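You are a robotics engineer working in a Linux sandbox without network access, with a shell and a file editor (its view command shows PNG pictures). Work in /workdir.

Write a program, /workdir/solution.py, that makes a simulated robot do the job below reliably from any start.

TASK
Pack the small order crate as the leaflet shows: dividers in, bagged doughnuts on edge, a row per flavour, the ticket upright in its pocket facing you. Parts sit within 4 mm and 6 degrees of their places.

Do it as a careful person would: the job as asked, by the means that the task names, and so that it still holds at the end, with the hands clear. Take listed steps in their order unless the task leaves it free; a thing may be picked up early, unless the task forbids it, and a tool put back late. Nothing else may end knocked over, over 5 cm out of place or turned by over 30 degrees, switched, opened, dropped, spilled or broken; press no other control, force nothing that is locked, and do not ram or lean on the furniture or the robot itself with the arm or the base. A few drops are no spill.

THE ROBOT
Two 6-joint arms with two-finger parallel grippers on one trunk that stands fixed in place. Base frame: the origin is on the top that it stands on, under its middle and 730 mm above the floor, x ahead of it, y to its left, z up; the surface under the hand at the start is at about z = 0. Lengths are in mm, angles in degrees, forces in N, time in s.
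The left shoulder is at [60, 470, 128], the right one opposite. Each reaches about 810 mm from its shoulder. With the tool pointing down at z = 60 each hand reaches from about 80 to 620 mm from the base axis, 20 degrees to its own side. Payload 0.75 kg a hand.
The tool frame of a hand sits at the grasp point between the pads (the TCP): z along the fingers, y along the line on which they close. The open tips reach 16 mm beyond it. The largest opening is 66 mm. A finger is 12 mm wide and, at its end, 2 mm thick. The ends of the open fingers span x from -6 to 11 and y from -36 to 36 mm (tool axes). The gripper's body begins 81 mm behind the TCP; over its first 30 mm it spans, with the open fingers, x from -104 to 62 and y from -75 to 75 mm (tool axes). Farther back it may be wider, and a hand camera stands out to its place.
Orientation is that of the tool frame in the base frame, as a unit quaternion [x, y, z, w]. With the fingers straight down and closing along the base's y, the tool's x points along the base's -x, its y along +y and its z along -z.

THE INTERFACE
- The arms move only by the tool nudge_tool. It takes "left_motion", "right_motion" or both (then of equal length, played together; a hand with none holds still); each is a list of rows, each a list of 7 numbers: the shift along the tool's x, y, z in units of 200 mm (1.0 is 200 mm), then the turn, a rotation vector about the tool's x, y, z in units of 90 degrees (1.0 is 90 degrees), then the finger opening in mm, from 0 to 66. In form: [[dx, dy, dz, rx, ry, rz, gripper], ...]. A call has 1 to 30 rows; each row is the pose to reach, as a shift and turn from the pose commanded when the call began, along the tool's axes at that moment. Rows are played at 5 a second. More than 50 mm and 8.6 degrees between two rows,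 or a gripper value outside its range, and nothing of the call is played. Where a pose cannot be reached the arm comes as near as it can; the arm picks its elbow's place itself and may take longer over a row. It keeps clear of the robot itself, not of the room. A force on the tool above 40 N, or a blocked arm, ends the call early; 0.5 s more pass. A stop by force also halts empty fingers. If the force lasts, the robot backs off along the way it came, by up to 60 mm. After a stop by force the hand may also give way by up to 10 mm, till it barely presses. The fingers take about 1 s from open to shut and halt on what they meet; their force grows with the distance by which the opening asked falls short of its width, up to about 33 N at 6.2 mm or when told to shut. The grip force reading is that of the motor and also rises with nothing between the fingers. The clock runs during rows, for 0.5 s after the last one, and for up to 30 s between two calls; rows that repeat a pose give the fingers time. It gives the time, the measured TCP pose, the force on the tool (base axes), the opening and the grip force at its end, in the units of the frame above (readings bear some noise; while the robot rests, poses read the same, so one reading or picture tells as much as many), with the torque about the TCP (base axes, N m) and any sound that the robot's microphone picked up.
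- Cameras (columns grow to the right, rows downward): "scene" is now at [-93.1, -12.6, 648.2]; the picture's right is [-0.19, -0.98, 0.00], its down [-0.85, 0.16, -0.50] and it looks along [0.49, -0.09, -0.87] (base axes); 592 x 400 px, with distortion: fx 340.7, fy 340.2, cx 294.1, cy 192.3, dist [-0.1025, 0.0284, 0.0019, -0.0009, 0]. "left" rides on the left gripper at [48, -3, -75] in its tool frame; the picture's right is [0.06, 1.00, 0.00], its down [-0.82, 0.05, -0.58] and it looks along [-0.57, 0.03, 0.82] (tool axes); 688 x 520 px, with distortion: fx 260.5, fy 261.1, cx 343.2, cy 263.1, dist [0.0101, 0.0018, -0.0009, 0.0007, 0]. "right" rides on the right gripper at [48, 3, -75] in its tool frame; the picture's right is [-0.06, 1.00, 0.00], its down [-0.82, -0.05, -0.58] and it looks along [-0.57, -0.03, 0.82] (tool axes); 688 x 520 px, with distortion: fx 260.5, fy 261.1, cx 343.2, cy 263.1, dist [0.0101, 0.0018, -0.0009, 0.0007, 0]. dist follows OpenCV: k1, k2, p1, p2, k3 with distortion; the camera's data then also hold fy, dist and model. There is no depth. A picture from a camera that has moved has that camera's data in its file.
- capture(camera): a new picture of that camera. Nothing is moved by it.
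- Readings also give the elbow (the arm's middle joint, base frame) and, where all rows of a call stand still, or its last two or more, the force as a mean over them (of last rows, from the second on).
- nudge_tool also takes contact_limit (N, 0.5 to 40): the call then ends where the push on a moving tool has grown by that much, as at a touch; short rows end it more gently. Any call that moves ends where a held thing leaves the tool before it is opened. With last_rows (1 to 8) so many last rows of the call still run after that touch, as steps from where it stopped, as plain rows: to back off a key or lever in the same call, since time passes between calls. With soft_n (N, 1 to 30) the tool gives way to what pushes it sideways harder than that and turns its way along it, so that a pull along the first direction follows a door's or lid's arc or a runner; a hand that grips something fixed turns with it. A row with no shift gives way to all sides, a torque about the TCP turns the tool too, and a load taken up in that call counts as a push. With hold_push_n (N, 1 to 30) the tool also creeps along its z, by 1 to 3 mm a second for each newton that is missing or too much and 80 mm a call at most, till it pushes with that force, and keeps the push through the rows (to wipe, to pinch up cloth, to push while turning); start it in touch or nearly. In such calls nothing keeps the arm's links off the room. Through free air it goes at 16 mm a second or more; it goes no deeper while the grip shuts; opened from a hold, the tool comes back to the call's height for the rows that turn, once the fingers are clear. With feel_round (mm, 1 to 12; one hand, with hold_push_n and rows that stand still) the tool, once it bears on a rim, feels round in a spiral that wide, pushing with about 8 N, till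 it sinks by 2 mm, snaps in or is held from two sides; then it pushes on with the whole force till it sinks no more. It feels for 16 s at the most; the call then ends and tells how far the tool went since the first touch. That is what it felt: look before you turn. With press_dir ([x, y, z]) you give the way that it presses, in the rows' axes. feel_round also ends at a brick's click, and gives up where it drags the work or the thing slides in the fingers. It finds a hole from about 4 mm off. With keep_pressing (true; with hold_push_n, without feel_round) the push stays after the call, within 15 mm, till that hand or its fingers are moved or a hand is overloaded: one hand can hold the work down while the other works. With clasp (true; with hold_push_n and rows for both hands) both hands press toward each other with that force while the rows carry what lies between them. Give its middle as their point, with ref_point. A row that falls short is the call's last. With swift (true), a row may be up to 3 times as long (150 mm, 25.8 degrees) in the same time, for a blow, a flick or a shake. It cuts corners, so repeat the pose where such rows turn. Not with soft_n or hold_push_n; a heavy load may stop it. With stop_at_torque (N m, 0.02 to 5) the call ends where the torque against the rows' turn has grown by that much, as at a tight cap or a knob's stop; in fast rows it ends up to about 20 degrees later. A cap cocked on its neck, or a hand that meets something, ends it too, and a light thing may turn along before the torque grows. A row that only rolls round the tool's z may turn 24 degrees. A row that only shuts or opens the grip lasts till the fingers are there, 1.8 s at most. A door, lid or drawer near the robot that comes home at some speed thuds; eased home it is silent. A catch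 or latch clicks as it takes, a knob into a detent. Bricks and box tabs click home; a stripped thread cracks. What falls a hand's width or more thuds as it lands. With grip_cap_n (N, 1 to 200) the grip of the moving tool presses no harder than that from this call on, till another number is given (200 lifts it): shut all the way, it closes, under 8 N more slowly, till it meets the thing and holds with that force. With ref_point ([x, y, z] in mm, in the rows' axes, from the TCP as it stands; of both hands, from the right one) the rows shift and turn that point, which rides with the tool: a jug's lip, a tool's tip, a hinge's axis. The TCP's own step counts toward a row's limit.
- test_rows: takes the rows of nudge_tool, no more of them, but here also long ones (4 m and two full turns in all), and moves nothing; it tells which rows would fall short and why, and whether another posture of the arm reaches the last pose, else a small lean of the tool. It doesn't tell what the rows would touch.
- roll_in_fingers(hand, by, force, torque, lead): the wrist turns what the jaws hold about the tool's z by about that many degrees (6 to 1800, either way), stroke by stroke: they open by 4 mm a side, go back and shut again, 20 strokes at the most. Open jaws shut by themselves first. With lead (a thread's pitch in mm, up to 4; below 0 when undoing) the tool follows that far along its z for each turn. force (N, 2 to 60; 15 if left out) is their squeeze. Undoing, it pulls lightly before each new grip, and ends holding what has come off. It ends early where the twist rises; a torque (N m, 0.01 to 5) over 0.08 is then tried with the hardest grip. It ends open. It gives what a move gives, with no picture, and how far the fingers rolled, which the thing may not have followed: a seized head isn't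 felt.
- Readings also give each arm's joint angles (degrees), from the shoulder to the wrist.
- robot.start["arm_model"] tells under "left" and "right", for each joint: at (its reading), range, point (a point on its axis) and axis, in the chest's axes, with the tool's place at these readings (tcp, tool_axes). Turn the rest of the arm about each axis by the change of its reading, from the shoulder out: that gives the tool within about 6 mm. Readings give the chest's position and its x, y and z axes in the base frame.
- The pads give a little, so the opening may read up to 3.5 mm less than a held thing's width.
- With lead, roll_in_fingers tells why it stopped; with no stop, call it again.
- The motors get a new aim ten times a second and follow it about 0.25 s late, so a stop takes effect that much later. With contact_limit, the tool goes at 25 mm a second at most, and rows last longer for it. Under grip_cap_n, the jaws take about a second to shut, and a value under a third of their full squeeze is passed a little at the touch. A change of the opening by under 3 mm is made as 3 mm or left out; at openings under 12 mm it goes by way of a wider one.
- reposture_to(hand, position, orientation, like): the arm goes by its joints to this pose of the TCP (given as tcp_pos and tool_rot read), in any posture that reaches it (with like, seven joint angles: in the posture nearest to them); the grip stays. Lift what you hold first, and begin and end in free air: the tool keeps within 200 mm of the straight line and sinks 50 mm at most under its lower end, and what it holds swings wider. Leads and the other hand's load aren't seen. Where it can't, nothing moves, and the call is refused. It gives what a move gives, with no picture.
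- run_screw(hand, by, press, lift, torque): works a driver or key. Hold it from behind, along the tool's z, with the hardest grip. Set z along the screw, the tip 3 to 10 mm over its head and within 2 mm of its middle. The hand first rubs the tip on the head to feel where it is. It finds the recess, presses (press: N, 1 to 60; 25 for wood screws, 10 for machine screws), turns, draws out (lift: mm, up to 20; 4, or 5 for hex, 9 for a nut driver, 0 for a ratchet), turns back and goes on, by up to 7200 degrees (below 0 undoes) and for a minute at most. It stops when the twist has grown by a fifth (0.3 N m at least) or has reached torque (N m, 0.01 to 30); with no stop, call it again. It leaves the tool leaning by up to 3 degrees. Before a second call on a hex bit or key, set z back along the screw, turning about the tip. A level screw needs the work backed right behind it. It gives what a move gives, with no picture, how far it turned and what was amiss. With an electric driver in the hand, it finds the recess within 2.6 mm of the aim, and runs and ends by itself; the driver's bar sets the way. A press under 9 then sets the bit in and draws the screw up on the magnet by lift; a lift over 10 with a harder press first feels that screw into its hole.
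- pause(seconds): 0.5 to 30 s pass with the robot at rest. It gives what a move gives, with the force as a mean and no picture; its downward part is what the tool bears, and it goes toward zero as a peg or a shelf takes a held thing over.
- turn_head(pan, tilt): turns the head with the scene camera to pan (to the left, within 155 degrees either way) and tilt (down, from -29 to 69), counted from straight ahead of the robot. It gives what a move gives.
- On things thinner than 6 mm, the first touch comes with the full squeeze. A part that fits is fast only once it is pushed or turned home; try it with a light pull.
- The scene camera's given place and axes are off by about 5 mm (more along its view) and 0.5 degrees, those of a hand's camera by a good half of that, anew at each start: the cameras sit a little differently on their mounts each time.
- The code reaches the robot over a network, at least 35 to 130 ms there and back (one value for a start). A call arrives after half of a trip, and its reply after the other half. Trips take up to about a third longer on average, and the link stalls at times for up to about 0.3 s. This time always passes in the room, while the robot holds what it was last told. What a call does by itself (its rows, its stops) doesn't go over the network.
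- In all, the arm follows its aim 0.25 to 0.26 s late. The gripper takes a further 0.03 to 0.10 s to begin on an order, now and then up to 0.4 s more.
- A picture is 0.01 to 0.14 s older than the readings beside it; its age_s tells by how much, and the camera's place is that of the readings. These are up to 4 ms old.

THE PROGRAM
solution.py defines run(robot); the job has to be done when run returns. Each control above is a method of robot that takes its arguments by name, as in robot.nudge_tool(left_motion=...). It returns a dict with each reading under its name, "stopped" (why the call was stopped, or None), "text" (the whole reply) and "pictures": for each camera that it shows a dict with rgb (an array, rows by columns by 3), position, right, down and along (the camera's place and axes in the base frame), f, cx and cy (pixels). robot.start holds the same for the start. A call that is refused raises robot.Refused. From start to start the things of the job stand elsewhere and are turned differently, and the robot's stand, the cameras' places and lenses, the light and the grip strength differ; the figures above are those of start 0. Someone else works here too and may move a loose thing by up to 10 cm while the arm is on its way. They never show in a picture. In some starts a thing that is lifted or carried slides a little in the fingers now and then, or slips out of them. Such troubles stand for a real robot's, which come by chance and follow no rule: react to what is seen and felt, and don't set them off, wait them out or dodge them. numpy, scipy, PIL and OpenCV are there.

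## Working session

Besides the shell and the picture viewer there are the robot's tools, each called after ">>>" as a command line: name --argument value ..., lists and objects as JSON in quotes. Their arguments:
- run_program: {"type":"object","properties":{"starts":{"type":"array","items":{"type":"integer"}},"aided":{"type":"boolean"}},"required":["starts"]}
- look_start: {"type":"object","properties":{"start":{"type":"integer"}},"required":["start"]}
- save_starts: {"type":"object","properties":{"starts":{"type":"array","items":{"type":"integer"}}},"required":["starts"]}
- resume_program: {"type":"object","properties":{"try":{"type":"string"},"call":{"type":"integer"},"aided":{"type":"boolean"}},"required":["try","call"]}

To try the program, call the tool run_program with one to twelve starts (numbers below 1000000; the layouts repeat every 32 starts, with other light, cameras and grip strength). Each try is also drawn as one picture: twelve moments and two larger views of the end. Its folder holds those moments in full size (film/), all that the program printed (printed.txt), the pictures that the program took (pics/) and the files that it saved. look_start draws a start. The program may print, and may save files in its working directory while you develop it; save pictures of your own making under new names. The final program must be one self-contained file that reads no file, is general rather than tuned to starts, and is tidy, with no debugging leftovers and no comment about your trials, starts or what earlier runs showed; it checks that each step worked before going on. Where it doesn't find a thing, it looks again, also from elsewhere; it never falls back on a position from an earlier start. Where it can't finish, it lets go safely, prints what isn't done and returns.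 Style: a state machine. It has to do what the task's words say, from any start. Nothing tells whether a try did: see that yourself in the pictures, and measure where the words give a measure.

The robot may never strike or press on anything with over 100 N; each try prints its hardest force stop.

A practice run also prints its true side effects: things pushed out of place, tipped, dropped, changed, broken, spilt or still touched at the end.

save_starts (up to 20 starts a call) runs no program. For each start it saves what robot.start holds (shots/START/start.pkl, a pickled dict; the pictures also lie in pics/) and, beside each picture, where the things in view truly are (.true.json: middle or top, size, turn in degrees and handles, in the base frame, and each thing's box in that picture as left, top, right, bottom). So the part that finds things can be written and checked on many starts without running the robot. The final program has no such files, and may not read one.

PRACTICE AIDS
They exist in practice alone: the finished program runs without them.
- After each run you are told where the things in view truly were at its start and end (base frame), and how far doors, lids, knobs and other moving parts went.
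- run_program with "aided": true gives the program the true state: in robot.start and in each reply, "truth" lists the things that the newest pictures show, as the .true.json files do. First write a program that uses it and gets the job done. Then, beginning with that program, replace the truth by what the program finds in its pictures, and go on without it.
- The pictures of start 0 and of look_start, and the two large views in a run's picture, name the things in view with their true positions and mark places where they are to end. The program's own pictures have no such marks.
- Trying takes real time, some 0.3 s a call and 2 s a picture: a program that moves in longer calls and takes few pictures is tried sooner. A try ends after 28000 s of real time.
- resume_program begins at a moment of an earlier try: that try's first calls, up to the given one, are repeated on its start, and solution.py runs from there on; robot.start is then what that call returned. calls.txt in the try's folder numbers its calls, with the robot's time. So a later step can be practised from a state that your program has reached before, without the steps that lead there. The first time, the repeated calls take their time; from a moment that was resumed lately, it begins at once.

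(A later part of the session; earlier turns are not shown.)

```bash
cd /workdir && cat parts/p3_vision.py parts/p4_shapes.py
```

```text
# ---------------------------------------------------------------------------- pictures

TABLE_TINT = np.array([-0.205, -0.095])   # log(red / green), log(blue / green) against grey
TABLE_GREEN = 105.0


class Balance:
    """One camera's colour cast and brightness, learnt from the table and the grey things."""
    BIN, REACH = 0.0125, 0.8

    def __init__(self):
        self.counts = self.greens = 0

    def correct(self, rgb):
        pixels = cv2.blur(rgb.astype(np.float32), (4, 4))[::4, ::4].reshape(-1, 3)
        pixels = pixels[(pixels.max(1) > 45) & (pixels.max(1) < 245)]
        tint = np.log((pixels[:, [0, 2]] + 8) / (pixels[:, 1:2] + 8))
        bins = dict(bins=round(2 * self.REACH / self.BIN), range=[(-self.REACH, self.REACH)] * 2)
        self.counts = self.counts + np.histogram2d(*tint.T, **bins)[0]
        self.greens = self.greens + np.histogram2d(*tint.T, weights=pixels[:, 1], **bins)[0]
        counts = cv2.GaussianBlur(self.counts, (0, 0), 1.5) + 1e-6
        offset = np.round(TABLE_TINT / self.BIN).astype(int)
        both = np.sqrt(counts) * np.sqrt(np.roll(counts, -offset, (0, 1)))
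        peak = np.array(np.unravel_index(both.argmax(), both.shape))
        table = tuple(peak + offset)
        green = cv2.GaussianBlur(self.greens, (0, 0), 1.5)[table] / counts[table]
        red, blue = np.exp(-((peak + 0.5) * self.BIN - self.REACH))
        gains = np.array([red, 1, blue]) * TABLE_GREEN / np.clip(green, 50, 160)
        return (rgb * gains).astype(np.float32)


class View:
    """A picture with its camera, and maps that tell how much each pixel looks like a material."""

    def __init__(self, camera, picture, balance):
        self.camera = camera
        axes = np.array([picture["right"], picture["down"], picture["along"]], float).T
        self.stated = frame(picture["position"], Rotation.from_matrix(axes).as_matrix())
        self.pose, self.doubt = self.stated, spread(0, 0, 0, 0, 0, 0)
        self.focal = np.array([picture["f"], picture.get("fy", picture["f"])], float)
        self.centre = np.array([picture["cx"], picture["cy"]], float)
        self.dist = np.array(picture.get("dist", [0] * 5), float)
        self.rgb = cv2.GaussianBlur(balance.correct(picture["rgb"]), (0, 0), 0.7)
        self.size = np.array(self.rgb.shape[1::-1])
        self.maps = {}

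    def pixels(self, points):
        """Where points, given in the camera's axes, show in the picture."""
        depth = np.maximum(points[..., 2], 1)
        x, y = points[..., 0] / depth, points[..., 1] / depth
        k1, k2, p1, p2, k3 = self.dist
        r = np.minimum(x * x + y * y, 4)
        radial = 1 + r * (k1 + r * (k2 + r * k3))
        return np.stack([x * radial + 2 * p1 * x * y + p2 * (r + 2 * x * x),
                         y * radial + p1 * (r + 2 * y * y) + 2 * p2 * x * y], -1) * self.focal + self.centre

    def project(self, points):
        return self.pixels(apply(inv(self.pose), points))

    def ground(self, pixels, height):
        """The points at that height which show at these pixels."""
        matrix = np.array([[self.focal[0], 0, self.centre[0]], [0, self.focal[1], self.centre[1]], [0, 0, 1]])
        flat = cv2.undistortPoints(np.asarray(pixels, float).reshape(-1, 1, 2), matrix, self.dist)[:, 0]
        rays = np.c_[flat, np.ones(len(flat))] @ self.pose[:3, :3].T
        return self.pose[:3, 3] + rays * ((height - self.pose[2, 3]) / np.minimum(rays[:, 2:], -1e-3))

    def sample(self, name, pixels, outside=0.0):
        flat = np.asarray(pixels, np.float32).reshape(-1, 2)
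        flat = np.r_[flat, np.zeros((-len(flat) % 256 + 256, 2), np.float32)].reshape(-1, 256, 2)
        values = cv2.remap(self[name], flat, None, cv2.INTER_LINEAR, borderValue=outside)
        return values.ravel()[:np.size(pixels) // 2].reshape(np.shape(pixels)[:-1])

    @cached_property
    def tints(self):
        red, green, blue = np.moveaxis(np.log(self.rgb + 8), 2, 0)
        return red - green, blue - green, self.rgb.max(2)

    def __getitem__(self, name):
        if name not in self.maps:
            self.maps[name] = np.asarray(MAPS[name](self, *self.tints), np.float32)
        return self.maps[name]


def grown(mask, pixels):
    disc = cv2.getStructuringElement(cv2.MORPH_ELLIPSE, (2 * abs(pixels) + 1,) * 2)
    return (cv2.dilate if pixels > 0 else cv2.erode)(np.asarray(mask, np.uint8), disc)


# Each map is made from the view, log(red / green), log(blue / green) and the brightest channel.
MAPS = {
    "light": lambda v, r, b, top: np.log(v.rgb.mean(2) + 15) * 4,
    "bright": lambda v, r, b, top: top / 60,
    "nothing": lambda v, r, b, top: 0 * top,
    "table": lambda v, r, b, top: ramp(r, -0.05, -0.16) * ramp(b, 0.12, 0.0) * ramp(top, 25, 40),
    "not table": lambda v, r, b, top: 1 - v["table"],
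    "blue": lambda v, r, b, top: ramp(b - r, 0.3, 0.8) * ramp(r, 0, -0.15),
    "warm": lambda v, r, b, top: ramp(r - b, 0.1, 0.7) * ramp(top, 25, 40),
    "bun": lambda v, r, b, top: ramp(b, -0.15, -0.45) * ramp(r, -0.05, 0.05) * ramp(r, 0.42, 0.28) * ramp(top, 45, 70),
    "strawberry": lambda v, r, b, top: ramp(r, 0.5, 1.0) * ramp(b, 0.45, 0.25),
    "chocolate": lambda v, r, b, top: (ramp(r + b / 2, 0.03, 0.22) * ramp(r, 0.8, 0.6) * ramp(b, 0.2, 0.05)
                                       * ramp(top, 135, 105) * ramp(top, 18, 30)),
    "pineapple": lambda v, r, b, top: ramp(b, -0.75, -1.5) * ramp(r, 0.45, 0.3),
    "blueberry": lambda v, r, b, top: ramp(b, 0.2, 0.55) * ramp(r, 0, 0.25),
    "wood": lambda v, r, b, top: ramp(r, 0.1, 0.28) * ramp(r, 0.8, 0.65) * ramp(b, -0.1, -0.28) * ramp(b, -1.0, -0.8),
    "paper": lambda v, r, b, top: np.log(v.rgb.min(2) + 15) * 3,
    "coloured": lambda v, r, b, top: ramp(np.hypot(r, b), 0.3, 0.5),
    "robot": lambda v, r, b, top: grown(grown((top < 48) & (np.hypot(r, b) < 0.25), -3), 6),
    "not crate": lambda v, r, b, top: np.maximum(v["robot"], grown(v["coloured"] > 0.5, 2)),
}

# ---------------------------------------------------------------------------- fitting shapes to pictures

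# Points on edges of a shape, the edges' directions, the directions in which `feature` is higher
# (zero: either way) and the map that tells where they may be hidden.
Edges = namedtuple("Edges", "points along inward feature cover")
Fit = namedtuple("Fit", "pose doubt score share")


def lines(segments, feature, cover="robot", spacing=5.0):
    """Edges from (start, end, inward) triples."""
    start, end, inward = np.moveaxis(np.asarray(segments, float).reshape(-1, 3, 3), 1, 0)
    counts = np.maximum(1, np.round(norm(end - start, axis=1) / spacing)).astype(int)
    which = np.repeat(np.arange(len(counts)), counts)
    share = (np.arange(len(which)) - (np.cumsum(counts) - counts)[which] + 0.5) / counts[which]
    return Edges(start[which] + share[:, None] * (end - start)[which], unit(end - start)[which], inward[which], feature, cover)


def outline(corners, eye, feature, spacing=5.0, cover="robot"):
    """The silhouette of the convex body with these corners."""
    middle = corners.mean(0)
    ahead = unit(middle - eye)
    right = unit(np.cross(ahead, [0.3, 0.9, 0.1]))
    sight = (corners - eye) @ np.array([right, np.cross(ahead, right), ahead]).T
    hull = cv2.convexHull((1000 * sight[:, :2] / np.maximum(sight[:, 2:], 1)).astype(np.float32), returnPoints=False)
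    start = corners[hull[:, 0]]
    end = np.roll(start, 1, 0)
    return lines(np.stack([start, end, unit(middle - (start + end) / 2)], 1), feature, cover, spacing)


def only(edges, keep):
    return Edges(*(part[keep] for part in edges[:3]), *edges[3:])


def find_edges(view, edges, pose, reach):
    """Seeks each edge within `reach` pixels across its expected place.

    Gives, for the points in sight, the offsets found, the edges' strengths (0 to 1), how the
    expected places depend on the pose, and those points' edges.
    """
    points = apply(pose, edges.points)
    at = view.pixels(points)
    seen = (points[:, 2] > 15) & (view.sample(edges.cover, at, 1) < 0.5) & (abs(at - view.size / 2) < view.size / 2 - 4).all(1)
    edges, points, at = only(edges, seen), points[seen], at[seen]
    across = unit(view.pixels(points + edges.along @ pose[:3, :3].T) - at)[:, ::-1] * [-1, 1]
    side = np.sign(((view.pixels(points + edges.inward @ pose[:3, :3].T) - at) * across).sum(1))[:, None]
    steps = np.arange(-reach - 1, reach + 1.1, 0.5)
    comb = at[:, None] + steps[:, None] * across[:, None]
    profile, hidden = view.sample(edges.feature, comb), view.sample(edges.cover, comb, 1) > 0
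    slope = profile[:, 4:] - profile[:, :-4]
    slope = np.where(side == 0, abs(slope), slope * side) * ~(hidden[:, 4:] | hidden[:, :-4])
    steps = steps[2:-2]
    best = (np.minimum(slope, 0.7) + 0.1 * slope - 0.25 * abs(steps) / reach).argmax(1).clip(1, len(steps) - 2)
    before, peak, after = (slope[np.arange(len(best)), best + k] for k in (-1, 0, 1))
    offset = steps[best] + 0.5 * np.clip(0.5 * (before - after) / np.minimum(before - 2 * peak + after, -1e-6), -1, 1)
    gain = across * view.focal / points[:, 2:]
    pull = np.c_[gain, -(gain * points[:, :2]).sum(1) / points[:, 2]] @ pose[:3, :3]
    return offset, ramp(peak, 0.1, 0.4), np.c_[pull, np.cross(edges.points, pull) * RAD], edges


def tailored(view, shape, pose):
    """The edges of a shape that show clearly at this pose (in the camera's axes), moved to where they show."""
    clear = []
    for edges in shape(inv(pose)[:3, 3]):
        offset, strength, slopes, edges = find_edges(view, edges, pose, 8)
        way = slopes[:, :3] / norm(slopes[:, :3], axis=1, keepdims=True) ** 2
        clear.append(only(edges._replace(points=edges.points + offset[:, None] * way), strength > 0.6))
    return lambda eye: clear


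def track(view, shape, pose, guess, weight, reaches):
    """Pulls a pose (in the camera's axes) onto the edges, held to `guess` with `weight`."""
    for reach in reaches:
        found = [find_edges(view, edges, pose, reach)[:3] for edges in shape(inv(pose)[:3, 3])]
        offset, strength, slopes = (np.concatenate(part) for part in zip(*found))
        drift, step = between(guess, pose), np.zeros(6)
        for _ in range(4):
            miss = offset - slopes @ step
            trust = strength / (1 + (miss / (0.3 * reach)) ** 2) ** 2 / (1 + 0.6 * reach) ** 2
            known = slopes.T @ (slopes * trust[:, None]) + weight
            step = np.linalg.solve(known, slopes.T @ (trust * offset) - weight @ drift)
        pose = pose @ moved(step)
    match = strength * np.exp(-(miss / (0.5 * reach)) ** 2)
    score = (match - 0.25).sum() - 0.5 * (drift + step) @ weight @ (drift + step)
    return Fit(pose, inv(known), score, match.sum() / max(len(match), 10))


def fit(view, shape, guess, doubt, rough=None, rounds=2):
    """The best pose, in the camera's axes, of a shape that is expected at `guess` with `doubt`.

    A shape is a function from the eye's place, in the shape's axes, to a list of Edges.
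    Rounds of random starts are drawn in turn from the doubt and from near the best pose so far.
    """
    weight, random = inv(doubt), np.random.default_rng(0)
    slopes = np.concatenate([find_edges(view, edges, guess, 2)[2] for edges in shape(inv(guess)[:3, 3])])
    blur = np.sqrt(((slopes @ doubt) * slopes).sum() / max(len(slopes), 1))
    reaches = [reach for reach in (24, 14, 8, 5, 3) if reach <= max(2 * blur, 5)]
    fine = (7, 5, 3, 2, 2) if blur > 3 else (3, 2, 2)
    best = track(view, shape, guess, guess, weight, (*reaches[:-2], *fine))
    for k in range(rounds):
        centre, scale = (best.pose, 0.3) if k % 3 else (guess, 1)
        starts = [track(view, rough or shape, centre @ moved(change), guess, weight, reaches)
                  for change in random.multivariate_normal(np.zeros(6), doubt * scale, 10)]
        starts = sorted(starts, key=lambda start: -start.score)[:3]
        best = max([best] + [track(view, shape, start.pose, guess, weight, fine) for start in starts], key=lambda f: f.score)
    return best


def locate(view, shape, guess, doubt, rough=None, rounds=2):
    """Like `fit`, but with both poses in the base frame and the camera's own doubt added."""
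    guess = inv(view.pose) @ guess
    lever = carry(inv(guess))
    found = fit(view, shape, guess, doubt + lever @ view.doubt @ lever.T, rough, rounds)
    return found._replace(pose=view.pose @ found.pose)


def on_table(sigma, sigma_yaw, sigma_height=0.5):
    """The doubt about a thing that is known to stand upright."""
    return spread(sigma, sigma, sigma_height, 0.3, 0.3, sigma_yaw)


# ---------------------------------------------------------------------------- the things' shapes

# The crate's origin is on the table under its middle; x runs along it, y toward the pocket.
CRATE = np.array([125.0, 96.5, 69.0])     # half length, half width, height
WALL, SLOT_X = 3.0, 41.5


def crate_walls():
    """Each wall's outward normal, its direction, its distance from the middle and its half length."""
    return [(sign * np.eye(3)[k], np.eye(3)[1 - k], CRATE[k], CRATE[1 - k]) for k in (0, 1) for sign in (-1, 1)]


def crate_edges():
    """The rim, the feet of the walls, and the windows and ribs with the normals of their faces."""
    top, rim, feet, detail, faces = Z * CRATE[2], [], [], [], []
    for out, way, far, half in crate_walls():
        rim.append((out * far - way * half + top, out * far + way * half + top, -out))
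        rim.append((out * (far - WALL) - way * (half - WALL) + top, out * (far - WALL) + way * (half - WALL) + top, out))
        feet.append((out * far - way * half, out * far + way * half, Z))
        count, pitch, width = (10, 16.05, 12.07) if out[0] else (14, 15.54, 11.66)
        for column, row, face in product((np.arange(count) - (count - 1) / 2) * pitch, range(3), (out, -out)):
            if out[0] or abs(abs(column) - SLOT_X) > 14:
                sill = out * far + (face - out) * WALL / 2 + way * column + Z * (17 + 15.38 * row)
                side, up = way * width / 2, Z * 11.4
                detail += [(sill - side, sill + side, -face), (sill - side + up, sill + side + up, 0 * Z)]
                detail += [(sill + k * side + up / 2, sill + k * side + up, 0 * Z) for k in (-1, 1)]
                faces += [(face, face), (face, face), (face, -way), (face, way)]
    for x, sign, k in product((-SLOT_X, SLOT_X), (-1, 1), (-1, 1)):
        back, front = sign * (CRATE[1] - WALL), sign * (CRATE[1] - WALL - 7)
        for half, inward in ((6.1, -k * X), (3.9, k * X)):
            detail.append(((x + k * half, back, CRATE[2]), (x + k * half, front, CRATE[2]), inward))
            faces.append((Z, Z))
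        for low, (half, face) in product(range(10, 60, 10), ((6.1, -k * X), (2.4, k * X))):
            detail.append(((x + k * half, front, low), (x + k * half, front, low + 10), 0 * Z))
            faces.append((-sign * Y, face))
    return (lines(rim, "light", "not crate"), lines(feet, "not table", "not crate", 8),
            lines(detail, "light", "not crate", 99), np.array(faces))


CRATE_RIM, CRATE_FEET, CRATE_DETAIL, CRATE_FACES = crate_edges()


def crate_outline(eye):
    points = CRATE_FEET.points
    facing = ((abs(points[:, :2]) > CRATE[:2] - 0.1) & (eye[:2] * np.sign(points[:, :2]) > CRATE[:2] + 10)).any(1)
    return [CRATE_RIM, only(CRATE_FEET, facing)]


def crate_shape(eye):
    points = CRATE_DETAIL.points
    sight = unit(eye - points)
    facing = (np.einsum("nij,nj->ni", CRATE_FACES, sight) > [0.2, 0.02]).all(1)
    at_rim = points[:, :2] + sight[:, :2] * ((CRATE[2] - points[:, 2:]) / np.maximum(sight[:, 2:], 0.01))
    inside = (abs(points[:, :2]) < CRATE[:2] - 1).all(1)
    return crate_outline(eye) + [only(CRATE_DETAIL, facing & (~inside | (abs(at_rim) < CRATE[:2] - WALL).all(1)))]


# The tip, the inner and the outer edge of a finger as its camera sees them; y counts from the pad.
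FINGER = np.array([[(10.3, -0.1, 16.55), (4.9, -0.05, 16.85), -Y],
                   [(-3.0, 0.42, 11.6), (-24.44, 6.44, -46.8), -Y],
                   [(9.44, 3.2, 13.24), (18.61, 24.07, -33.41), Y]])


def finger_shape(opening):
    finger = FINGER + np.array([1, 1, 0])[:, None] * Y * opening / 2
    edges = lines(np.r_[finger, finger * [1, -1, 1]], "bright", "nothing", 2.0)
    return lambda eye: [edges]


def box(half_x, half_y, low, high):
    return np.array(list(product((-half_x, half_x), (-half_y, half_y), (low, high))), float)


# A part's origin is its middle; x runs along it, y through its faces and z up.
FLAVOURS = ("strawberry", "chocolate", "pineapple", "blueberry")
DOUGHNUT = box(36, 20.5, -36, 36)
BUN = np.array([(radius * np.cos(angle), side * y, radius * np.sin(angle))
                for radius, y in ((34.0, 4), (31.5, 11), (25, 16), (15, 18.5)) for side in (-1, 1)
                for angle in np.arange(0, 360, 10) * RAD])
BAND_HALF_WIDTH = 10.5
BAND_FOLD = np.array([(20.0, 20.0), (19.0, 25.0), (16.5, 30.7), (12.0, 35.0)])


def doughnut_shape(flavour):
    """The bun's silhouette and the edges of the band that is folded over its top."""
    fold = np.r_[BAND_FOLD, BAND_FOLD[::-1] * [-1, 1]] @ np.array([Y, Z])
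    wing = X * BAND_HALF_WIDTH
    normals = unit(np.cross(X, fold[:-1] - fold[1:]))
    sides = np.array([[(a + k * wing, b + k * wing, -k * X) for k in (-1, 1)] for a, b in zip(fold, fold[1:])])
    folds = np.array([(point - wing, point + wing, inward) for point, inward in zip(fold[1:], -normals[1:] - normals[:-1])])

    def shape(eye):
        facing = (unit(eye - fold[1:]) * normals).sum(1) > 0.05
        bun = outline(BUN, eye, "warm", 3.5)
        bare = (abs(bun.points[:, 0]) > BAND_HALF_WIDTH + 7) | (bun.points[:, 2] < -10)
        band = np.r_[sides[facing].reshape(-1, 3, 3), folds[facing[:-1] != facing[1:]]]
        return [only(bun, bare), lines(band, flavour, spacing=2.5)]
    return shape


DIVIDER, DIVIDER_HOLDER, DIVIDER_PITCH = box(92.5, 2, -38, 38), box(60, 38, -46, -20), 40.0
TICKET, TICKET_BLOCK = box(35, 1, -31, 31), box(39, 20, -39, -15)
TRAY = box(86, 95, 4, 16)


def corners(body, eye, feature, count):
    """A box's edges along y, for an eye that is near and looks along its x: all that then fix its x and z."""
    middle, across = body.mean(0), Y * body[:, 1].max() / 2
    rims, creases = [], []
    for corner in body[body[:, 1] > 0] * (1, 0, 1) if 3 * abs(eye[1]) < norm(eye) < 320 else []:
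        facing = (unit(eye - corner) * np.sign(corner - middle) > 0.05).sum()
        rims += [(corner - across, corner + across, unit(middle - corner))] * int(facing == 1)
        creases += [(corner - across, corner + across, 0 * Z)] * int(facing == 2)
    return [lines(group, name, "nothing", 2 * across[1] / count) for group, name in ((rims, feature), (creases, "light"))]


def divider_shape(eye):
    side = Y * np.sign(eye[1])
    crease = [(2 * side + (-90, 0, 38), 2 * side + (90, 0, 38), -side)] if abs(eye[1]) > 8 else []
    return [outline(DIVIDER, eye, "blue", 3), lines(crease, "light"), *corners(DIVIDER, eye, "blue", 8)]


def divider_pair_shape(eye):
    return [edges._replace(points=edges.points + offset)
            for offset in np.outer((-0.5, 0.5), Y * DIVIDER_PITCH) for edges in divider_shape(eye - offset)]


def ticket_shape(eye):
    return [outline(TICKET, eye, "paper", 2), *corners(TICKET, eye, "paper", 8)]


def ticket_in_block_shape(eye):
    block = outline(TICKET_BLOCK, eye, "wood", 3)
    crossing = block.points + (eye - block.points) * (block.points[:, 1:2] / (block.points[:, 1:2] - eye[1] + 1e-9))
    hidden = (block.points[:, 1] * eye[1] < 0) & (abs(eye[1]) > 1) & (abs(crossing) < TICKET[-1] + 2).all(1)
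    return [*(only(edges, edges.points[:, 2] > -13) for edges in ticket_shape(eye)),
            only(block, ~hidden), corners(TICKET_BLOCK, eye, "wood", 10)[1]]


def held_card_shape(body, feature):
    """A card as the camera of the hand that holds it sees it: a strip, of which mainly the ends tell."""
    return lambda eye: [outline(body, eye, feature, 16), corners(body, eye, feature, 10)[0]]


def tray_shape(eye):
    return [outline(TRAY, eye, "not table", 5, "not crate")]
```

```bash
cd /workdir && cat parts/p5_search.py parts/p7_arm.py
```

```text
# ---------------------------------------------------------------------------- finding things on the table

CELL = 5.0
GRID = np.stack(np.meshgrid(np.arange(-200, 850, CELL), np.arange(-1000, 800, CELL), [0.0], indexing="ij"), -1)[:, :, 0]


def upright(pose, height=None):
    return standing(pose[0, 3], pose[1, 3], pose[2, 3] if height is None else height, yaw_of(pose))


def gap(a, b):
    """The distance along the table between two poses."""
    return norm(a[:2, 3] - b[:2, 3])


def covers(body, pose, other):
    """Whether the middle of `other` lies over a box-shaped body."""
    return bool((abs(apply(inv(pose), other[:3, 3])) < body.max(0))[:2].all())


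def distinct(fits, apart):
    """The fits from the best down, without those that lie near a better one."""
    kept = []
    for found in sorted(fits, key=lambda f: -f.score):
        if all(gap(found.pose, other.pose) > apart for other in kept):
            kept.append(found)
    return kept


def blobs(view, name, height, least, most=np.inf):
    """The middles of the patches of a material whose areas (mm², at that height) lie in a range."""
    _, _, stats, centres = cv2.connectedComponentsWithStats((view[name] > 0.5).astype(np.uint8))
    if len(centres) < 2:
        return []
    middles = view.ground(centres[1:], height)
    areas = stats[1:, cv2.CC_STAT_AREA] * (apply(inv(view.pose), middles)[:, 2] / view.focal[0]) ** 2
    keep = (areas > least) & (areas < most) & (middles > GRID[0, 0] - Z).all(1) & (middles[:, :2] < GRID[-1, -1, :2]).all(1)
    return list(middles[keep][np.argsort(-areas[keep])])


def rectangles(view, half_x, half_y, height, count):
    """Poses at which a rectangle of this size best covers something that lies clear on the table."""
    taken = view.sample("not table", view.project(GRID[::2, ::2] + Z * height), 0.5)
    cells = np.stack(np.meshgrid(*[np.arange(-20, 21) * 2 * CELL] * 2, [0.0], indexing="ij"), -1)[:, :, 0]
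    yaws, scores = np.arange(0, 180, 10), []
    for yaw in yaws:
        beyond = (abs(apply(turn(2, -yaw), cells)[..., :2]) - (half_x, half_y)).max(-1)
        inside, around = beyond < 0, (beyond > 8) & (beyond < 35)
        scores.append(cv2.filter2D(taken, -1, 2 * inside / inside.sum() - around / around.sum()))
    scores, poses = np.array(scores), []
    for _ in range(count):
        k, i, j = np.unravel_index(scores.argmax(), scores.shape)
        poses.append(standing(*GRID[2 * i, 2 * j], yaws[k]))
        scores[abs(wrap(yaws - yaws[k], 180)) < 35, max(i - 5, 0):i + 6, max(j - 5, 0):j + 6] = 0
    return poses


def find_crate(view):
    fits = [locate(view, crate_outline, seed, on_table(12, 5)) for seed in rectangles(view, 130, 102, 45, 8)]
    best = max(fits, key=lambda f: f.score)
    return upright(best.pose, 0) if best.score > 25 else None


def shown(view, name, pose, centre, half):
    """How much of a box-shaped spot of a thing shows as that material."""
    spots = np.array(list(product(np.linspace(-1, 1, 4), repeat=3))) * half + centre
    return view.sample(name, view.project(apply(pose, spots))).mean()


def recognise(view, look, guess, doubt, rounds):
    """A fit of an upright thing, scored from 0 to 1 by its edges and its colours together."""
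    found = locate(view, look.shape, guess, doubt, rounds=rounds)
    return found._replace(pose=upright(found.pose, guess[2, 3]), score=found.share * look.likeness(view, found.pose))


def search(view, look, seeds, doubt, least, apart):
    """The fits, best first, that score over `least`."""
    fits = [found for found in distinct([recognise(view, look, seed, doubt, 0) for seed in seeds], apart) if found.score > least / 3]
    fits += [recognise(view, look, found.pose, doubt, 2) for found in fits[:5]]
    return [found for found in distinct(fits, apart) if found.score > least]


def seeds_at(middles, height, step):
    return [standing(x, y, height, yaw) for x, y, _ in middles for yaw in range(0, 180, step)]


def tray_likeness(view, pose):
    around = sorted(shown(view, "table", pose, 115 * way, 70 * abs(way[[1, 0, 2]]) + 5 * abs(way)) for way in (X, -X, Y, -Y))
    return (1 - shown(view, "table", pose, 10 * Z, (75, 85, 0))) * ramp(around[1], 0.05, 0.3)


def doughnut_likeness(flavour):
    def likeness(view, pose):
        shoulders = sorted(shown(view, "bun", pose, (x, 0, 18), (4, 7, 0)) for x in (-22, 22))
        return np.sqrt(shown(view, flavour, pose, 34 * Z, (7, 7, 0)) * np.dot(shoulders, (0.3, 0.7)))
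    return likeness


def divider_offsets(count):
    return DIVIDER_PITCH * (np.arange(count) - (count - 1) / 2)


def divider_likeness(count):
    return lambda view, pose: min(shown(view, "blue", pose, (0, offset, 15), (80, 0, 18)) for offset in divider_offsets(count))


def ticket_likeness(view, pose):
    return np.prod([1 - shown(view, name, pose, 24 * Z, (25, 0, 4)) for name in ("coloured", "table")])


def ticket_in_block_likeness(view, pose):
    side = np.sign(apply(inv(pose), view.pose[:3, 3])[1])
    no_divider = ramp(shown(view, "blue", pose, 10 * Z, (50, 30, 20)), 0.04, 0.01)
    return np.sqrt(ticket_likeness(view, pose) * no_divider * shown(view, "wood", pose, (0, 14 * side, -17), (34, 3, 0)))


Look = namedtuple("Look", "shape likeness")
LOOKS = {"tray": Look(tray_shape, tray_likeness),
         "divider": Look(divider_shape, divider_likeness(1)),
         "divider pair": Look(divider_pair_shape, divider_likeness(2)),
         "ticket": Look(ticket_shape, ticket_likeness),
         "ticket in block": Look(ticket_in_block_shape, ticket_in_block_likeness),
         **{flavour: Look(doughnut_shape(flavour), doughnut_likeness(flavour)) for flavour in FLAVOURS}}


def find_trays(view, crate):
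    seeds = [seed for seed in rectangles(view, 86, 95, 10, 20) if 170 < gap(seed, crate) < 450]
    return search(view, LOOKS["tray"], seeds, on_table(14, 6), 0.35, 160)


def find_doughnuts(view, flavour):
    middles = blobs(view, flavour, 68, 90, 3000)[:14] + blobs(view, flavour, 50, 300, 3000)[:8]
    return search(view, LOOKS[flavour], seeds_at(middles, 37, 30), on_table(11, 15, 2), 0.25, 35)


def find_dividers(view, count):
    """The fits of a group of one or two dividers that stand side by side."""
    seeds = seeds_at(blobs(view, "blue", 55, 100)[:5], 46, 15)
    return search(view, LOOKS["divider pair" if count == 2 else "divider"], seeds, on_table(22, 10), 0.15, 60)


def find_tickets(view):
    seeds = seeds_at(blobs(view, "wood", 12, 500, 9000)[:10], 39, 30)
    return search(view, LOOKS["ticket in block"], seeds, on_table(15, 15), 0.3, 50)


# ---------------------------------------------------------------------------- moving an arm

class Trouble(Exception):
    """A step did not go as it should."""


class Stopped(Trouble):
    """A move ended early."""


class Arm:
    """Moves one arm through joint angles, with commands that lead by what the soft joints lag."""
    ROW = np.array([200.0, 200, 200, 90, 90, 90])

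    def __init__(self, robot, side, calibration):
        self.robot, self.side, self.calibration = robot, side, calibration
        self.reply, self.command = robot.start, None
        self.opening = float(np.clip(self.width, 0, 66))
        self.goal = self.joints
        self.heading = np.zeros(6, int)
        self.farthest = self.goal
        self.trim = np.zeros((3, 6))

    @property
    def joints(self):
        return joints_at(self.side, reading_of(self.reply, self.side))

    @property
    def tool(self):
        return self.calibration.tool(self.side, self.joints)

    @property
    def width(self):
        return self.reply[f"{self.side}_grip_width"]

    def lag(self, joints, heading):
        """How far the joints come to rest from their command, by the way in which they last moved."""
        shoulder, *others = links(self.side, joints)
        radii = [(link[:2, 3] - shoulder[:2, 3]) @ (shoulder[1, 1], -shoulder[0, 1]) for link in others]
        lever = np.dot(radii, (0.5, 0.6, 0.4)) / 500
        up = np.array([-0.17, -0.8 + 0.95 * lever, -0.05, -0.22, -0.2, -0.27]) + self.trim[1]
        down = np.array([0.22, 0.65 + 1.6 * lever, 0.85, 0.22, 0.35, 0.27]) + self.trim[-1]
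        return (up + down) / 2 + heading * (up - down) / 2

    def take_command(self):
        """Makes the commanded pose known, which it is not at first or after a stop."""
        self.goal = self.farthest = self.joints
        self.heading[:] = 0
        self.command = tool_at(self.side, self.goal - self.lag(self.goal, 0))
        self.reply = self.robot.reposture_to(hand=self.side, position=self.command[:3, 3].tolist(),
                                             orientation=Rotation.from_matrix(self.command[:3, :3]).as_quat().tolist(),
                                             like=list(self.reply[f"{self.side}_joint angles"]))

    def rows(self, poses):
        return [[*(between(self.command, pose) / self.ROW).tolist(), self.opening] for pose in poses]

    def send(self, poses, **options):
        """Plays commanded poses, in as many rows and calls as they need."""
        steps = []
        for start, end in zip([self.command] + poses, poses):
            change = between(start, end)
            count = int(max(norm(change[:3]) / 48, norm(change[3:]) / 8.3)) + 1
            steps += [start @ moved(change * (k + 1) / count) for k in range(count)]
        for first in range(0, len(steps), 30):
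            batch = steps[first:first + 30]
            self.reply = self.robot.nudge_tool(**{f"{self.side}_motion": self.rows(batch)}, **options)
            self.command = batch[-1]
            reasons = [f"{key}: {value}" for key, value in self.reply.items() if value and (key == "stopped" or "reach" in key or "short" in key)]
            if reasons:
                self.command = None
                raise Stopped(f"the {self.side} arm was stopped ({'; '.join(reasons)})")

    def follow(self, path, free=True, **options):
        """Goes through these joint angles; in `free` air the miss at the end corrects the lag."""
        if self.command is None:
            self.take_command()
        if not within_limits(path[-1]):
            raise Trouble(f"the {self.side} arm cannot reach there")
        poses, runs = [], np.zeros(6)
        for joints in path:
            onward = (joints - self.farthest) * self.heading > 0
            turning = ~onward & (abs(joints - self.farthest) > 0.06)
            self.heading = np.where(turning, np.sign(joints - self.farthest), self.heading).astype(int)
            self.farthest = np.where(onward | turning, joints, self.farthest)
            runs = np.where(turning, 0, runs) + abs(joints - self.goal)
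            self.goal = joints
            poses.append(tool_at(self.side, joints - self.lag(joints, self.heading * (runs > 0.06))))
        self.send(poses, **options)
        if free:
            self.trim[self.heading, np.arange(6)] += 0.3 * np.clip(self.joints - self.goal, -0.5, 0.5) * (runs > 0.5)

    def travel(self, postures, pace=1.0):
        """Goes through postures with a soft start and end."""
        if self.command is None:
            self.take_command()
        postures = np.array([self.goal, *postures])
        lengths = np.r_[0, np.cumsum([np.linalg.norm((b - a) / [3.5, 4, 5, 8, 6, 7]) + 1e-6 for a, b in zip(postures, postures[1:])])]
        count = int(lengths[-1] / pace) + 5
        speeds = np.minimum(1, np.minimum(np.arange(1, count + 1) / 3, (np.arange(count, 0, -1) / 4) ** 2))
        marks = np.cumsum(speeds) / speeds.sum() * lengths[-1]
        self.follow(np.array([np.interp(marks, lengths, angles) for angles in postures.T]).T)

    def glide(self, tool, pace=6.0, **options):
        """Goes in a straight line, `pace` mm to the row."""
        if self.command is None:
            self.take_command()
        start = self.calibration.tool(self.side, self.goal)
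        change = between(start, tool)
        count = int(max(norm(change[:3]), 4 * norm(change[3:])) / pace) + 1
        shares = np.r_[np.arange(1, count), count - 0.35, count] / count
        self.follow([self.calibration.joints(self.side, start @ moved(change * share)) for share in shares], **options)

    def settle(self, tool, rise=14.0):
        """Comes down onto a pose with every joint moving as it will in going on down."""
        goal = self.calibration.joints(self.side, tool)
        down = goal - self.calibration.joints(self.side, shift(z=rise) @ tool)
        way = np.where(down < -0.05, -1, 1) * np.maximum(abs(down), 0.7)
        self.travel([goal - way], 0.5)
        self.follow([goal - way * share for share in (0.75, 0.5, 0.25, 0.08, 0)])

    def lower(self, tool, slack):
        """Goes down to a pose, pressing lightly if need be; tells whether it came within `slack` of it."""
        for press in (1, 5, 9):
            with suppress(Stopped):
                self.glide(shift(z=-press) @ tool, 4, free=False, contact_limit=12)
            if self.tool[2, 3] - tool[2, 3] < slack:
                return True
        return False

    def allows(self, tools):
        """Whether the robot itself would go through these poses."""
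        commands = [tool_at(self.side, joints - self.lag(joints, 0)) for joints in (self.calibration.joints(self.side, tool) for tool in tools)]
        reply = self.robot.test_rows(**{f"{self.side}_motion": self.rows(commands)})
        return not any("short" in key for key in reply)

    def rest(self):
        """Stops pushing on whatever the hand touches."""
        if self.command is None:
            self.take_command()
        self.goal = self.farthest = self.joints
        self.heading[:] = 0
        self.follow([self.goal], free=False)

    def grip(self, opening, force=200):
        if self.command is None:
            self.take_command()
        self.opening = float(opening)
        self.send([self.command] * 2, grip_cap_n=force)
        return self.width
```

```bash
cd /workdir && cat parts/p6_plan.py
```

```text
# ---------------------------------------------------------------------------- the room

TALLEST, LOW = 280, 10


def cells_of(points):
    return np.clip(np.round((points[..., :2] - GRID[0, 0, :2]) / CELL).astype(int), 0, np.array(GRID.shape[:2]) - 1)


def filled(size, corners):
    return cv2.fillConvexPoly(np.zeros(size, np.uint8), cv2.convexHull(np.round(corners).astype(np.int32)), 1) > 0


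def footprint(body, pose):
    return filled(GRID.shape[:2], cells_of(apply(pose, body))[:, ::-1])


def column(x, y, radius, height):
    """A body and its pose."""
    ring = radius * np.array([(np.cos(angle), np.sin(angle), 0) for angle in np.arange(0, 360, 30) * RAD])
    return np.r_[ring, ring + Z * height], shift(x, y)


ROBOT_FEET = [column(0, 0, 58, 15), column(0, 0, 30, 700),
              *(column(x, y, *size) for x, y, _ in SHOULDERS.values() for size in ((115, 25), (80, 175)))]


def clutter_of(views, bodies):
    """How high anything but these bodies can stand on each cell, going by its outline in the views.

    Only cells that were seen bare get 0. Wide things are taken to lean back, as leaflets do, and
    walls to stand just beyond the table, except behind the robot.
    """
    heights = np.full(GRID.shape[:2], TALLEST)
    for view in views:
        known = view["table"] > 0.5
        if view.camera == "scene":
            known |= grown(grown(view["robot"], -9), 9) > 0
            for corners in (apply(inv(view.pose) @ pose, body) for body, pose in bodies + ROBOT_FEET):
                if corners[:, 2].min() > 30:
                    known |= grown(filled(known.shape, view.pixels(corners)), 5) > 0
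        view.maps["known"] = grown(known, -2).astype(np.float32)
        for height in range(0, TALLEST, LOW):
            unsure = heights > height
            clear = view.sample("known" if height else "table", view.project(GRID[unsure] + Z * height)) > 0.5
            heights[unsure] = np.where(clear, height, heights[unsure])
    rows, columns = np.nonzero(grown(grown(heights == 0, -3), 3))
    table, room = np.zeros((2, *heights.shape), bool)
    table[rows.min() + 3:rows.max() - 2, columns.min() + 3:columns.max() - 2] = True
    room[:rows.max() + 5, max(columns.min() - 4, 0):columns.max() + 5] = True
    taken = grown(grown((heights > LOW) & table, -1), 1) > 0
    rank = np.arange(len(heights))[:, None]
    depth = (rank - np.maximum.accumulate(rank * ~taken, 0)) * CELL
    limit = np.where(grown(grown(taken, -10), 14), 30 + 1.5 * depth, 130) * taken
    bridged = cv2.morphologyEx(np.minimum(heights, np.maximum(limit, LOW)).astype(np.float32), cv2.MORPH_CLOSE, np.ones((1, 55)))
    return np.where(room, bridged * grown(grown(heights > 0, -1), 1), 1000)


class Room:
    """Tells how far balls, given as rows of x, y, z and radius, are from everything that stands about."""

    def __init__(self, clutter, bodies):
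        heights = clutter.copy()
        for body, pose in bodies + ROBOT_FEET:
            heights = np.maximum(heights, footprint(body, pose) * apply(pose, body)[:, 2].max())
        self.heights = np.ceil(heights / LOW) * LOW
        self.levels = np.unique(self.heights)
        self.distances = np.stack([signed_distance(self.heights >= level) for level in self.levels], -1)

    def clearance(self, balls):
        aside, above = self.distances[tuple(cells_of(balls).T)], balls[:, 2:3] - self.levels
        distances = np.where((aside > 0) & (above > 0), np.hypot(aside, above), np.maximum(aside, above))
        return (distances.min(1) - balls[:, 3]).min()


def signed_distance(mask):
    outside, inside = (cv2.distanceTransform(part.astype(np.uint8), cv2.DIST_L2, 5) for part in (~mask, mask))
    return np.clip(np.where(mask, 0.5 - inside, outside - 0.5), -400, 400) * CELL


GRIPPER_BALLS = np.array([*((x, y, -98, 19) for x in (-13, 16) for y in (-56, -20, 20, 56)),
                          (-85, 0, -102, 22), (-50, 0, -115, 22), (45, 0, -92, 18),
                          *((0, side * y, z, radius) for side in (-1, 1) for y, z, radius in ((48, -68, 16), (40, -42, 11))),
                          (0, 0, -145, 36), (0, 0, -200, 38)], float)


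def balls_of(side, joints, load):
    """The arm as balls; `load` holds more of them, in the tool's axes."""
    shoulder, elbow, wrist, tool = links(side, joints)
    corner = apply(shoulder, Z * UPPER_ARM[2])
    limbs = [(shoulder[:3, 3] + corner) / 2, corner, *np.linspace(elbow[:3, 3], wrist[:3, 3], 6)[:-1]]
    hand = np.r_[GRIPPER_BALLS, load]
    return np.r_[np.c_[limbs, np.full(len(limbs), 32)], np.c_[apply(tool, hand[:, :3]), hand[:, 3]]]


# ---------------------------------------------------------------------------- the job's parts and their places

PINCH = np.array([5.0, 0, 13])      # where the pads press, in the tool's axes
SAME, HALF_TURN = np.eye(4), turn(2, 180)
CARRYING_HEIGHT = 103.0             # of a carried part's foot
POCKET_FAR = -90                    # the crate's yaw when its pocket is on the far side
NO_LOAD = np.zeros((0, 4))

# A hold is a pose of the tool in a part's axes; a `square` one has the pads flat on the part's faces.
Hold = namedtuple("Hold", "tool square cost")
Kind = namedtuple("Kind", "name body loose_look packed_look held_shape holds turns width opening force")


class Place:
    """Where a part belongs, in the crate's axes, the height at which it enters, and how far aside it shows best."""

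    def __init__(self, name, kind, pose, mouth, aside=SAME):
        self.name, self.kind, self.pose, self.mouth, self.aside = name, kind, pose, mouth, aside


def holds_at(pinch, leans, tilts=(0,), turns=(SAME, HALF_TURN), spins=(SAME,)):
    return [Hold(side @ shift(*pinch) @ spin @ turn(0, tilt) @ turn(1, -lean) @ DOWN @ frame(-PINCH), tilt == 0,
                 (lean / 35) ** 2 * (1 if lean > 0 else 2) + (tilt / 15) ** 2)
            for side, spin, tilt, lean in product(turns, spins, tilts, leans)]


DOUGHNUT_HOLDS = holds_at((0, 0, 18), (0, 10, 20, 30, -12, -24), (0, -10, 10, -20, 20))
KINDS = {kind.name: kind for kind in (
    Kind("crate", box(125, 100, 0, 73), None, None, None,
         holds_at((0, -95, 45), (0,), turns=(SAME,), spins=(SAME, HALF_TURN)), (SAME,), 3, 22, 200),
    Kind("divider", DIVIDER, LOOKS["divider"], LOOKS["divider"], held_card_shape(DIVIDER, "blue"),
         holds_at((-42, 0, 24), (0, 10, 20, 30)), (SAME, HALF_TURN), 4, 22, 200),
    Kind("ticket", TICKET, LOOKS["ticket in block"], LOOKS["ticket"], held_card_shape(TICKET, "paper"),
         holds_at((-8, 0, 19), range(0, 60, 5)), (SAME,), 2, 22, 200),
    *(Kind(name, DOUGHNUT, LOOKS[name], LOOKS[name], LOOKS[name].shape,
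           DOUGHNUT_HOLDS, (SAME, HALF_TURN), 41, 56, 4) for name in FLAVOURS))}

# The leaflet's steps in order, each with its places in the crate's axes.
STEPS = [[Place(f"the {name} divider", KINDS["divider"], standing(x, 0, 41.3, 90), 69, shift(x=x / 2))
          for name, x in (("left", -SLOT_X), ("right", SLOT_X))],
         *([Place(f"the {name} {flavour} doughnut", KINDS[flavour], standing(x, y, 39.3, 0), 79)
            for name, y in (("near", -57), ("middle", 0), ("far", 57))] for flavour, x in zip(FLAVOURS, (-83, 0, 83))),
         [Place("the ticket", KINDS["ticket"], standing(0, 98.6, 79, 0), 73, shift(y=16))]]
PLACES = [place for step in STEPS for place in step]


class Part:
    """A loose thing on the table, with the holds that have failed on it and what they cost now."""

    def __init__(self, kind, pose):
        self.kind, self.pose, self.failed = kind, pose, []


def load_of(kind, tool):
    """A part as balls in the tool's axes, where `tool` is the tool's pose in the part's."""
    low, high = kind.body.min(0), kind.body.max(0)
    radius = (high[2] - low[2]) / 2
    spans = [np.linspace(-half, half, int(half / radius) + 1 + (half > 0)) for half in np.maximum(high[:2] - 0.9 * radius, 0)]
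    centres = apply(inv(tool), list(product(*spans, [low[2] + radius])))
    return np.c_[centres, np.full(len(centres), radius)]


def rise_of(kind, pose):
    """How far a part must go up to be carried over the others."""
    return CARRYING_HEIGHT - pose[2, 3] - kind.body[:, 2].min() + 30 * (kind.name == "crate")


# ---------------------------------------------------------------------------- planning

# `goal` is where the part is put; without a `place`, that is a stop on the table.
Plan = namedtuple("Plan", "cost side part hold goal place")
NO_PLAN = Plan(np.inf, None, None, None, None, None)
RELAY_COST, HOPELESS = 3.0, 40.0


def cheapest(plans):
    return min(plans, key=lambda plan: plan.cost, default=NO_PLAN)


class Planner:
    """Weighs the ways to move a part by how near they come to things and to the joints' ends."""

    def __init__(self, calibration, room):
        self.calibration, self.room = calibration, room

    def strain(self, side, joints, load=NO_LOAD):
        slack = np.minimum(joints - JOINT_LOW, JOINT_HIGH - joints)
        if slack.min() < 0:
            return np.inf
        clearance = self.room.clearance(balls_of(side, joints + self.calibration.part(side, Calibration.ZEROS), load))
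        return 2 * (ramp(slack, 14, 0) ** 2).sum() + (max(15 - clearance, 0) / 7) ** 2

    def strain_at(self, side, tool, load=NO_LOAD):
        return self.strain(side, self.calibration.joints(side, tool), load)

    def above(self, side, tool, rise, load=NO_LOAD):
        """The cost and the pose of the tool that much higher, tipped along the arm if that is easier."""
        high, best = shift(z=rise) @ tool, (np.inf, None)
        across = unit(np.cross(high[:3, 3] - SHOULDERS[side], Z))
        for tip in (0, 10, -10, 20, -20, 30):
            if best[0] > (tip / 20) ** 2:
                tipped = high @ moved(np.r_[0, 0, 0, tip * across @ high[:3, :3]])
                best = min(best, ((tip / 20) ** 2 + self.strain_at(side, tipped, load), tipped), key=lambda pair: pair[0])
        return best

    def on_table(self, side, kind, pose, hold):
        """The cost of taking a part up, or putting it down, outside the crate."""
        tool = pose @ hold.tool
        cost = self.strain_at(side, tool)
        return cost if cost > HOPELESS else cost + self.above(side, tool, rise_of(kind, pose), load_of(kind, hold.tool))[0]

    def in_crate(self, side, kind, pose, hold):
        tool = pose @ hold.tool
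        cost = self.strain_at(side, shift(z=rise_of(kind, pose)) @ tool, load_of(kind, hold.tool))
        return cost if cost > HOPELESS else cost + self.strain_at(side, tool)

    def takings(self, part, square):
        """The ways to take a part up, as plans with no goal yet."""
        plans = [Plan(hold.cost + self.on_table(side, part.kind, part.pose, hold)
                      + sum(cost for other, tried, cost in part.failed if other == side and tried is hold), side, part, hold, None, None)
                 for side, hold in product(SIDES, part.kind.holds) if hold.square or not square]
        return [plan for plan in plans if plan.cost < HOPELESS]

    def packing(self, takings, place, crate):
        """The best of these takings carried on into a place."""
        goals = [crate @ place.pose @ side for side in place.kind.turns]
        return cheapest(plan._replace(cost=plan.cost + self.in_crate(plan.side, place.kind, goal, plan.hold), goal=goal, place=place)
                        for plan in takings for goal in goals)

    def setting_down(self, plan, pose):
        return cheapest(plan._replace(cost=plan.cost + self.on_table(plan.side, plan.part.kind, goal, plan.hold), goal=goal)
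                        for goal in (pose @ side for side in plan.part.kind.turns))

    def relay(self, part, place, crate):
        """The best way to put a part where an arm can take it on to its place."""
        firsts = [cheapest(plan for plan in self.takings(part, False) if plan.side == side) for side in SIDES]
        space = signed_distance(self.room.heights > 0)[::6, ::6].ravel()
        spots, plans = GRID[::6, ::6].reshape(-1, 3), []
        for first, second in product([plan for plan in firsts if plan.side], SIDES):
            stretch = sum(((norm((spots - SHOULDERS[side])[:, :2], axis=1) - 380) / 150) ** 4 for side in (first.side, second))
            rank = np.where(space > 50, stretch + 3 * ramp(space, 90, 50), np.inf)
            for k, yaw in product(np.argsort(rank)[:4], (0, 45, 90, 135)):
                stop = Part(part.kind, standing(*spots[k, :2], 36, yaw))
                plan = self.setting_down(first, stop.pose) if rank[k] < np.inf else NO_PLAN
                if plan.cost < cheapest(plans).cost:
                    onward = self.packing([way for way in self.takings(stop, True) if way.side == second], place, crate)
                    plans.append(plan._replace(cost=plan.cost + onward.cost + ramp(space[k], 90, 50)))
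        return cheapest(plans)

    def next_move(self, parts, places, crate):
        """The easiest move of the best pairing of parts and places."""
        takings = [self.takings(part, True) for part in parts]
        plans = [[self.packing(ways, place, crate) for place in places] for ways in takings]
        costs = np.array([[min(plan.cost, HOPELESS, 2 * RELAY_COST + cheapest(ways).cost) for plan in row]
                          for ways, row in zip(takings, plans)])
        i, j = min(zip(*linear_sum_assignment(costs)), key=lambda pair: plans[pair[0]][pair[1]].cost)
        if plans[i][j].cost > RELAY_COST and places[j].kind.name in FLAVOURS:
            relay = self.relay(parts[i], places[j], crate)
            if relay.cost + RELAY_COST < plans[i][j].cost:
                return relay
        return plans[i][j]

    def turning(self, crate, tickets):
        """The best way to put the crate on a bare spot with its pocket on the far side."""
        hidden = footprint(crate.kind.body, crate.pose) | footprint(crate.kind.body, shift(x=35) @ crate.pose)
        bare = self.room.heights <= LOW * grown(hidden, 3)
        spots = {}
        for yaw in (POCKET_FAR, POCKET_FAR - 7, POCKET_FAR + 7):
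            outline_cells = footprint(crate.kind.body, standing(*GRID[30, 30], yaw))[:61, :61].astype(np.uint8)
            space = cv2.erode(signed_distance(~bare), outline_cells)[::2, ::2]
            rank = 7 * ramp(space, 25, 0) ** 2 + (norm(GRID[::2, ::2] - (250, -40, 0), axis=-1) / 150) ** 2 + abs(yaw - POCKET_FAR) / 10
            spots.update({(*spot, yaw): cost for spot, cost in zip(GRID[::2, ::2][rank < 7], rank[rank < 7])})
        takings, plans = self.takings(crate, True), []
        ticket_ways = [way for ticket in tickets for way in self.takings(ticket, True)]
        for spot in sorted(spots, key=spots.get)[:45:3]:
            pose = standing(*spot)
            plan = cheapest(self.setting_down(way, pose) for way in takings)
            onward = min(self.packing(ticket_ways, PLACES[-1], pose).cost, 10)
            plans.append(plan._replace(cost=plan.cost + onward + spots[spot]))
        return cheapest(plans)

    def route(self, side, start, end, load=NO_LOAD):
        """The postures through which to go from one to another."""
        def detours(joints):
            lifted = self.calibration.joints(side, shift(z=60) @ self.calibration.tool(side, joints))
            tucked = [np.array([joints[0], *middle, joints[5]]) for middle in ((-10, 90, 0, 100), (12, 68, 0, 100))]
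            return [[], [lifted]] + [[posture] for posture in tucked] + [[lifted, tucked[0]]]

        def cost(postures):
            stages = [np.linspace(a, b, int(abs(b - a).max() / 5) + 2)[1:] for a, b in zip([start] + postures, postures)]
            return sum(0.02 + self.strain(side, joints, load) for joints in np.concatenate(stages)[:-1])

        best = (cost([end]), [end])
        for first, last in product(detours(start), detours(end)):
            if best[0] > 1 + 0.004 * abs(end - start).max():
                best = min(best, (cost(first + last[::-1] + [end]), first + last[::-1] + [end]), key=lambda pair: pair[0])
        return best[1]
```

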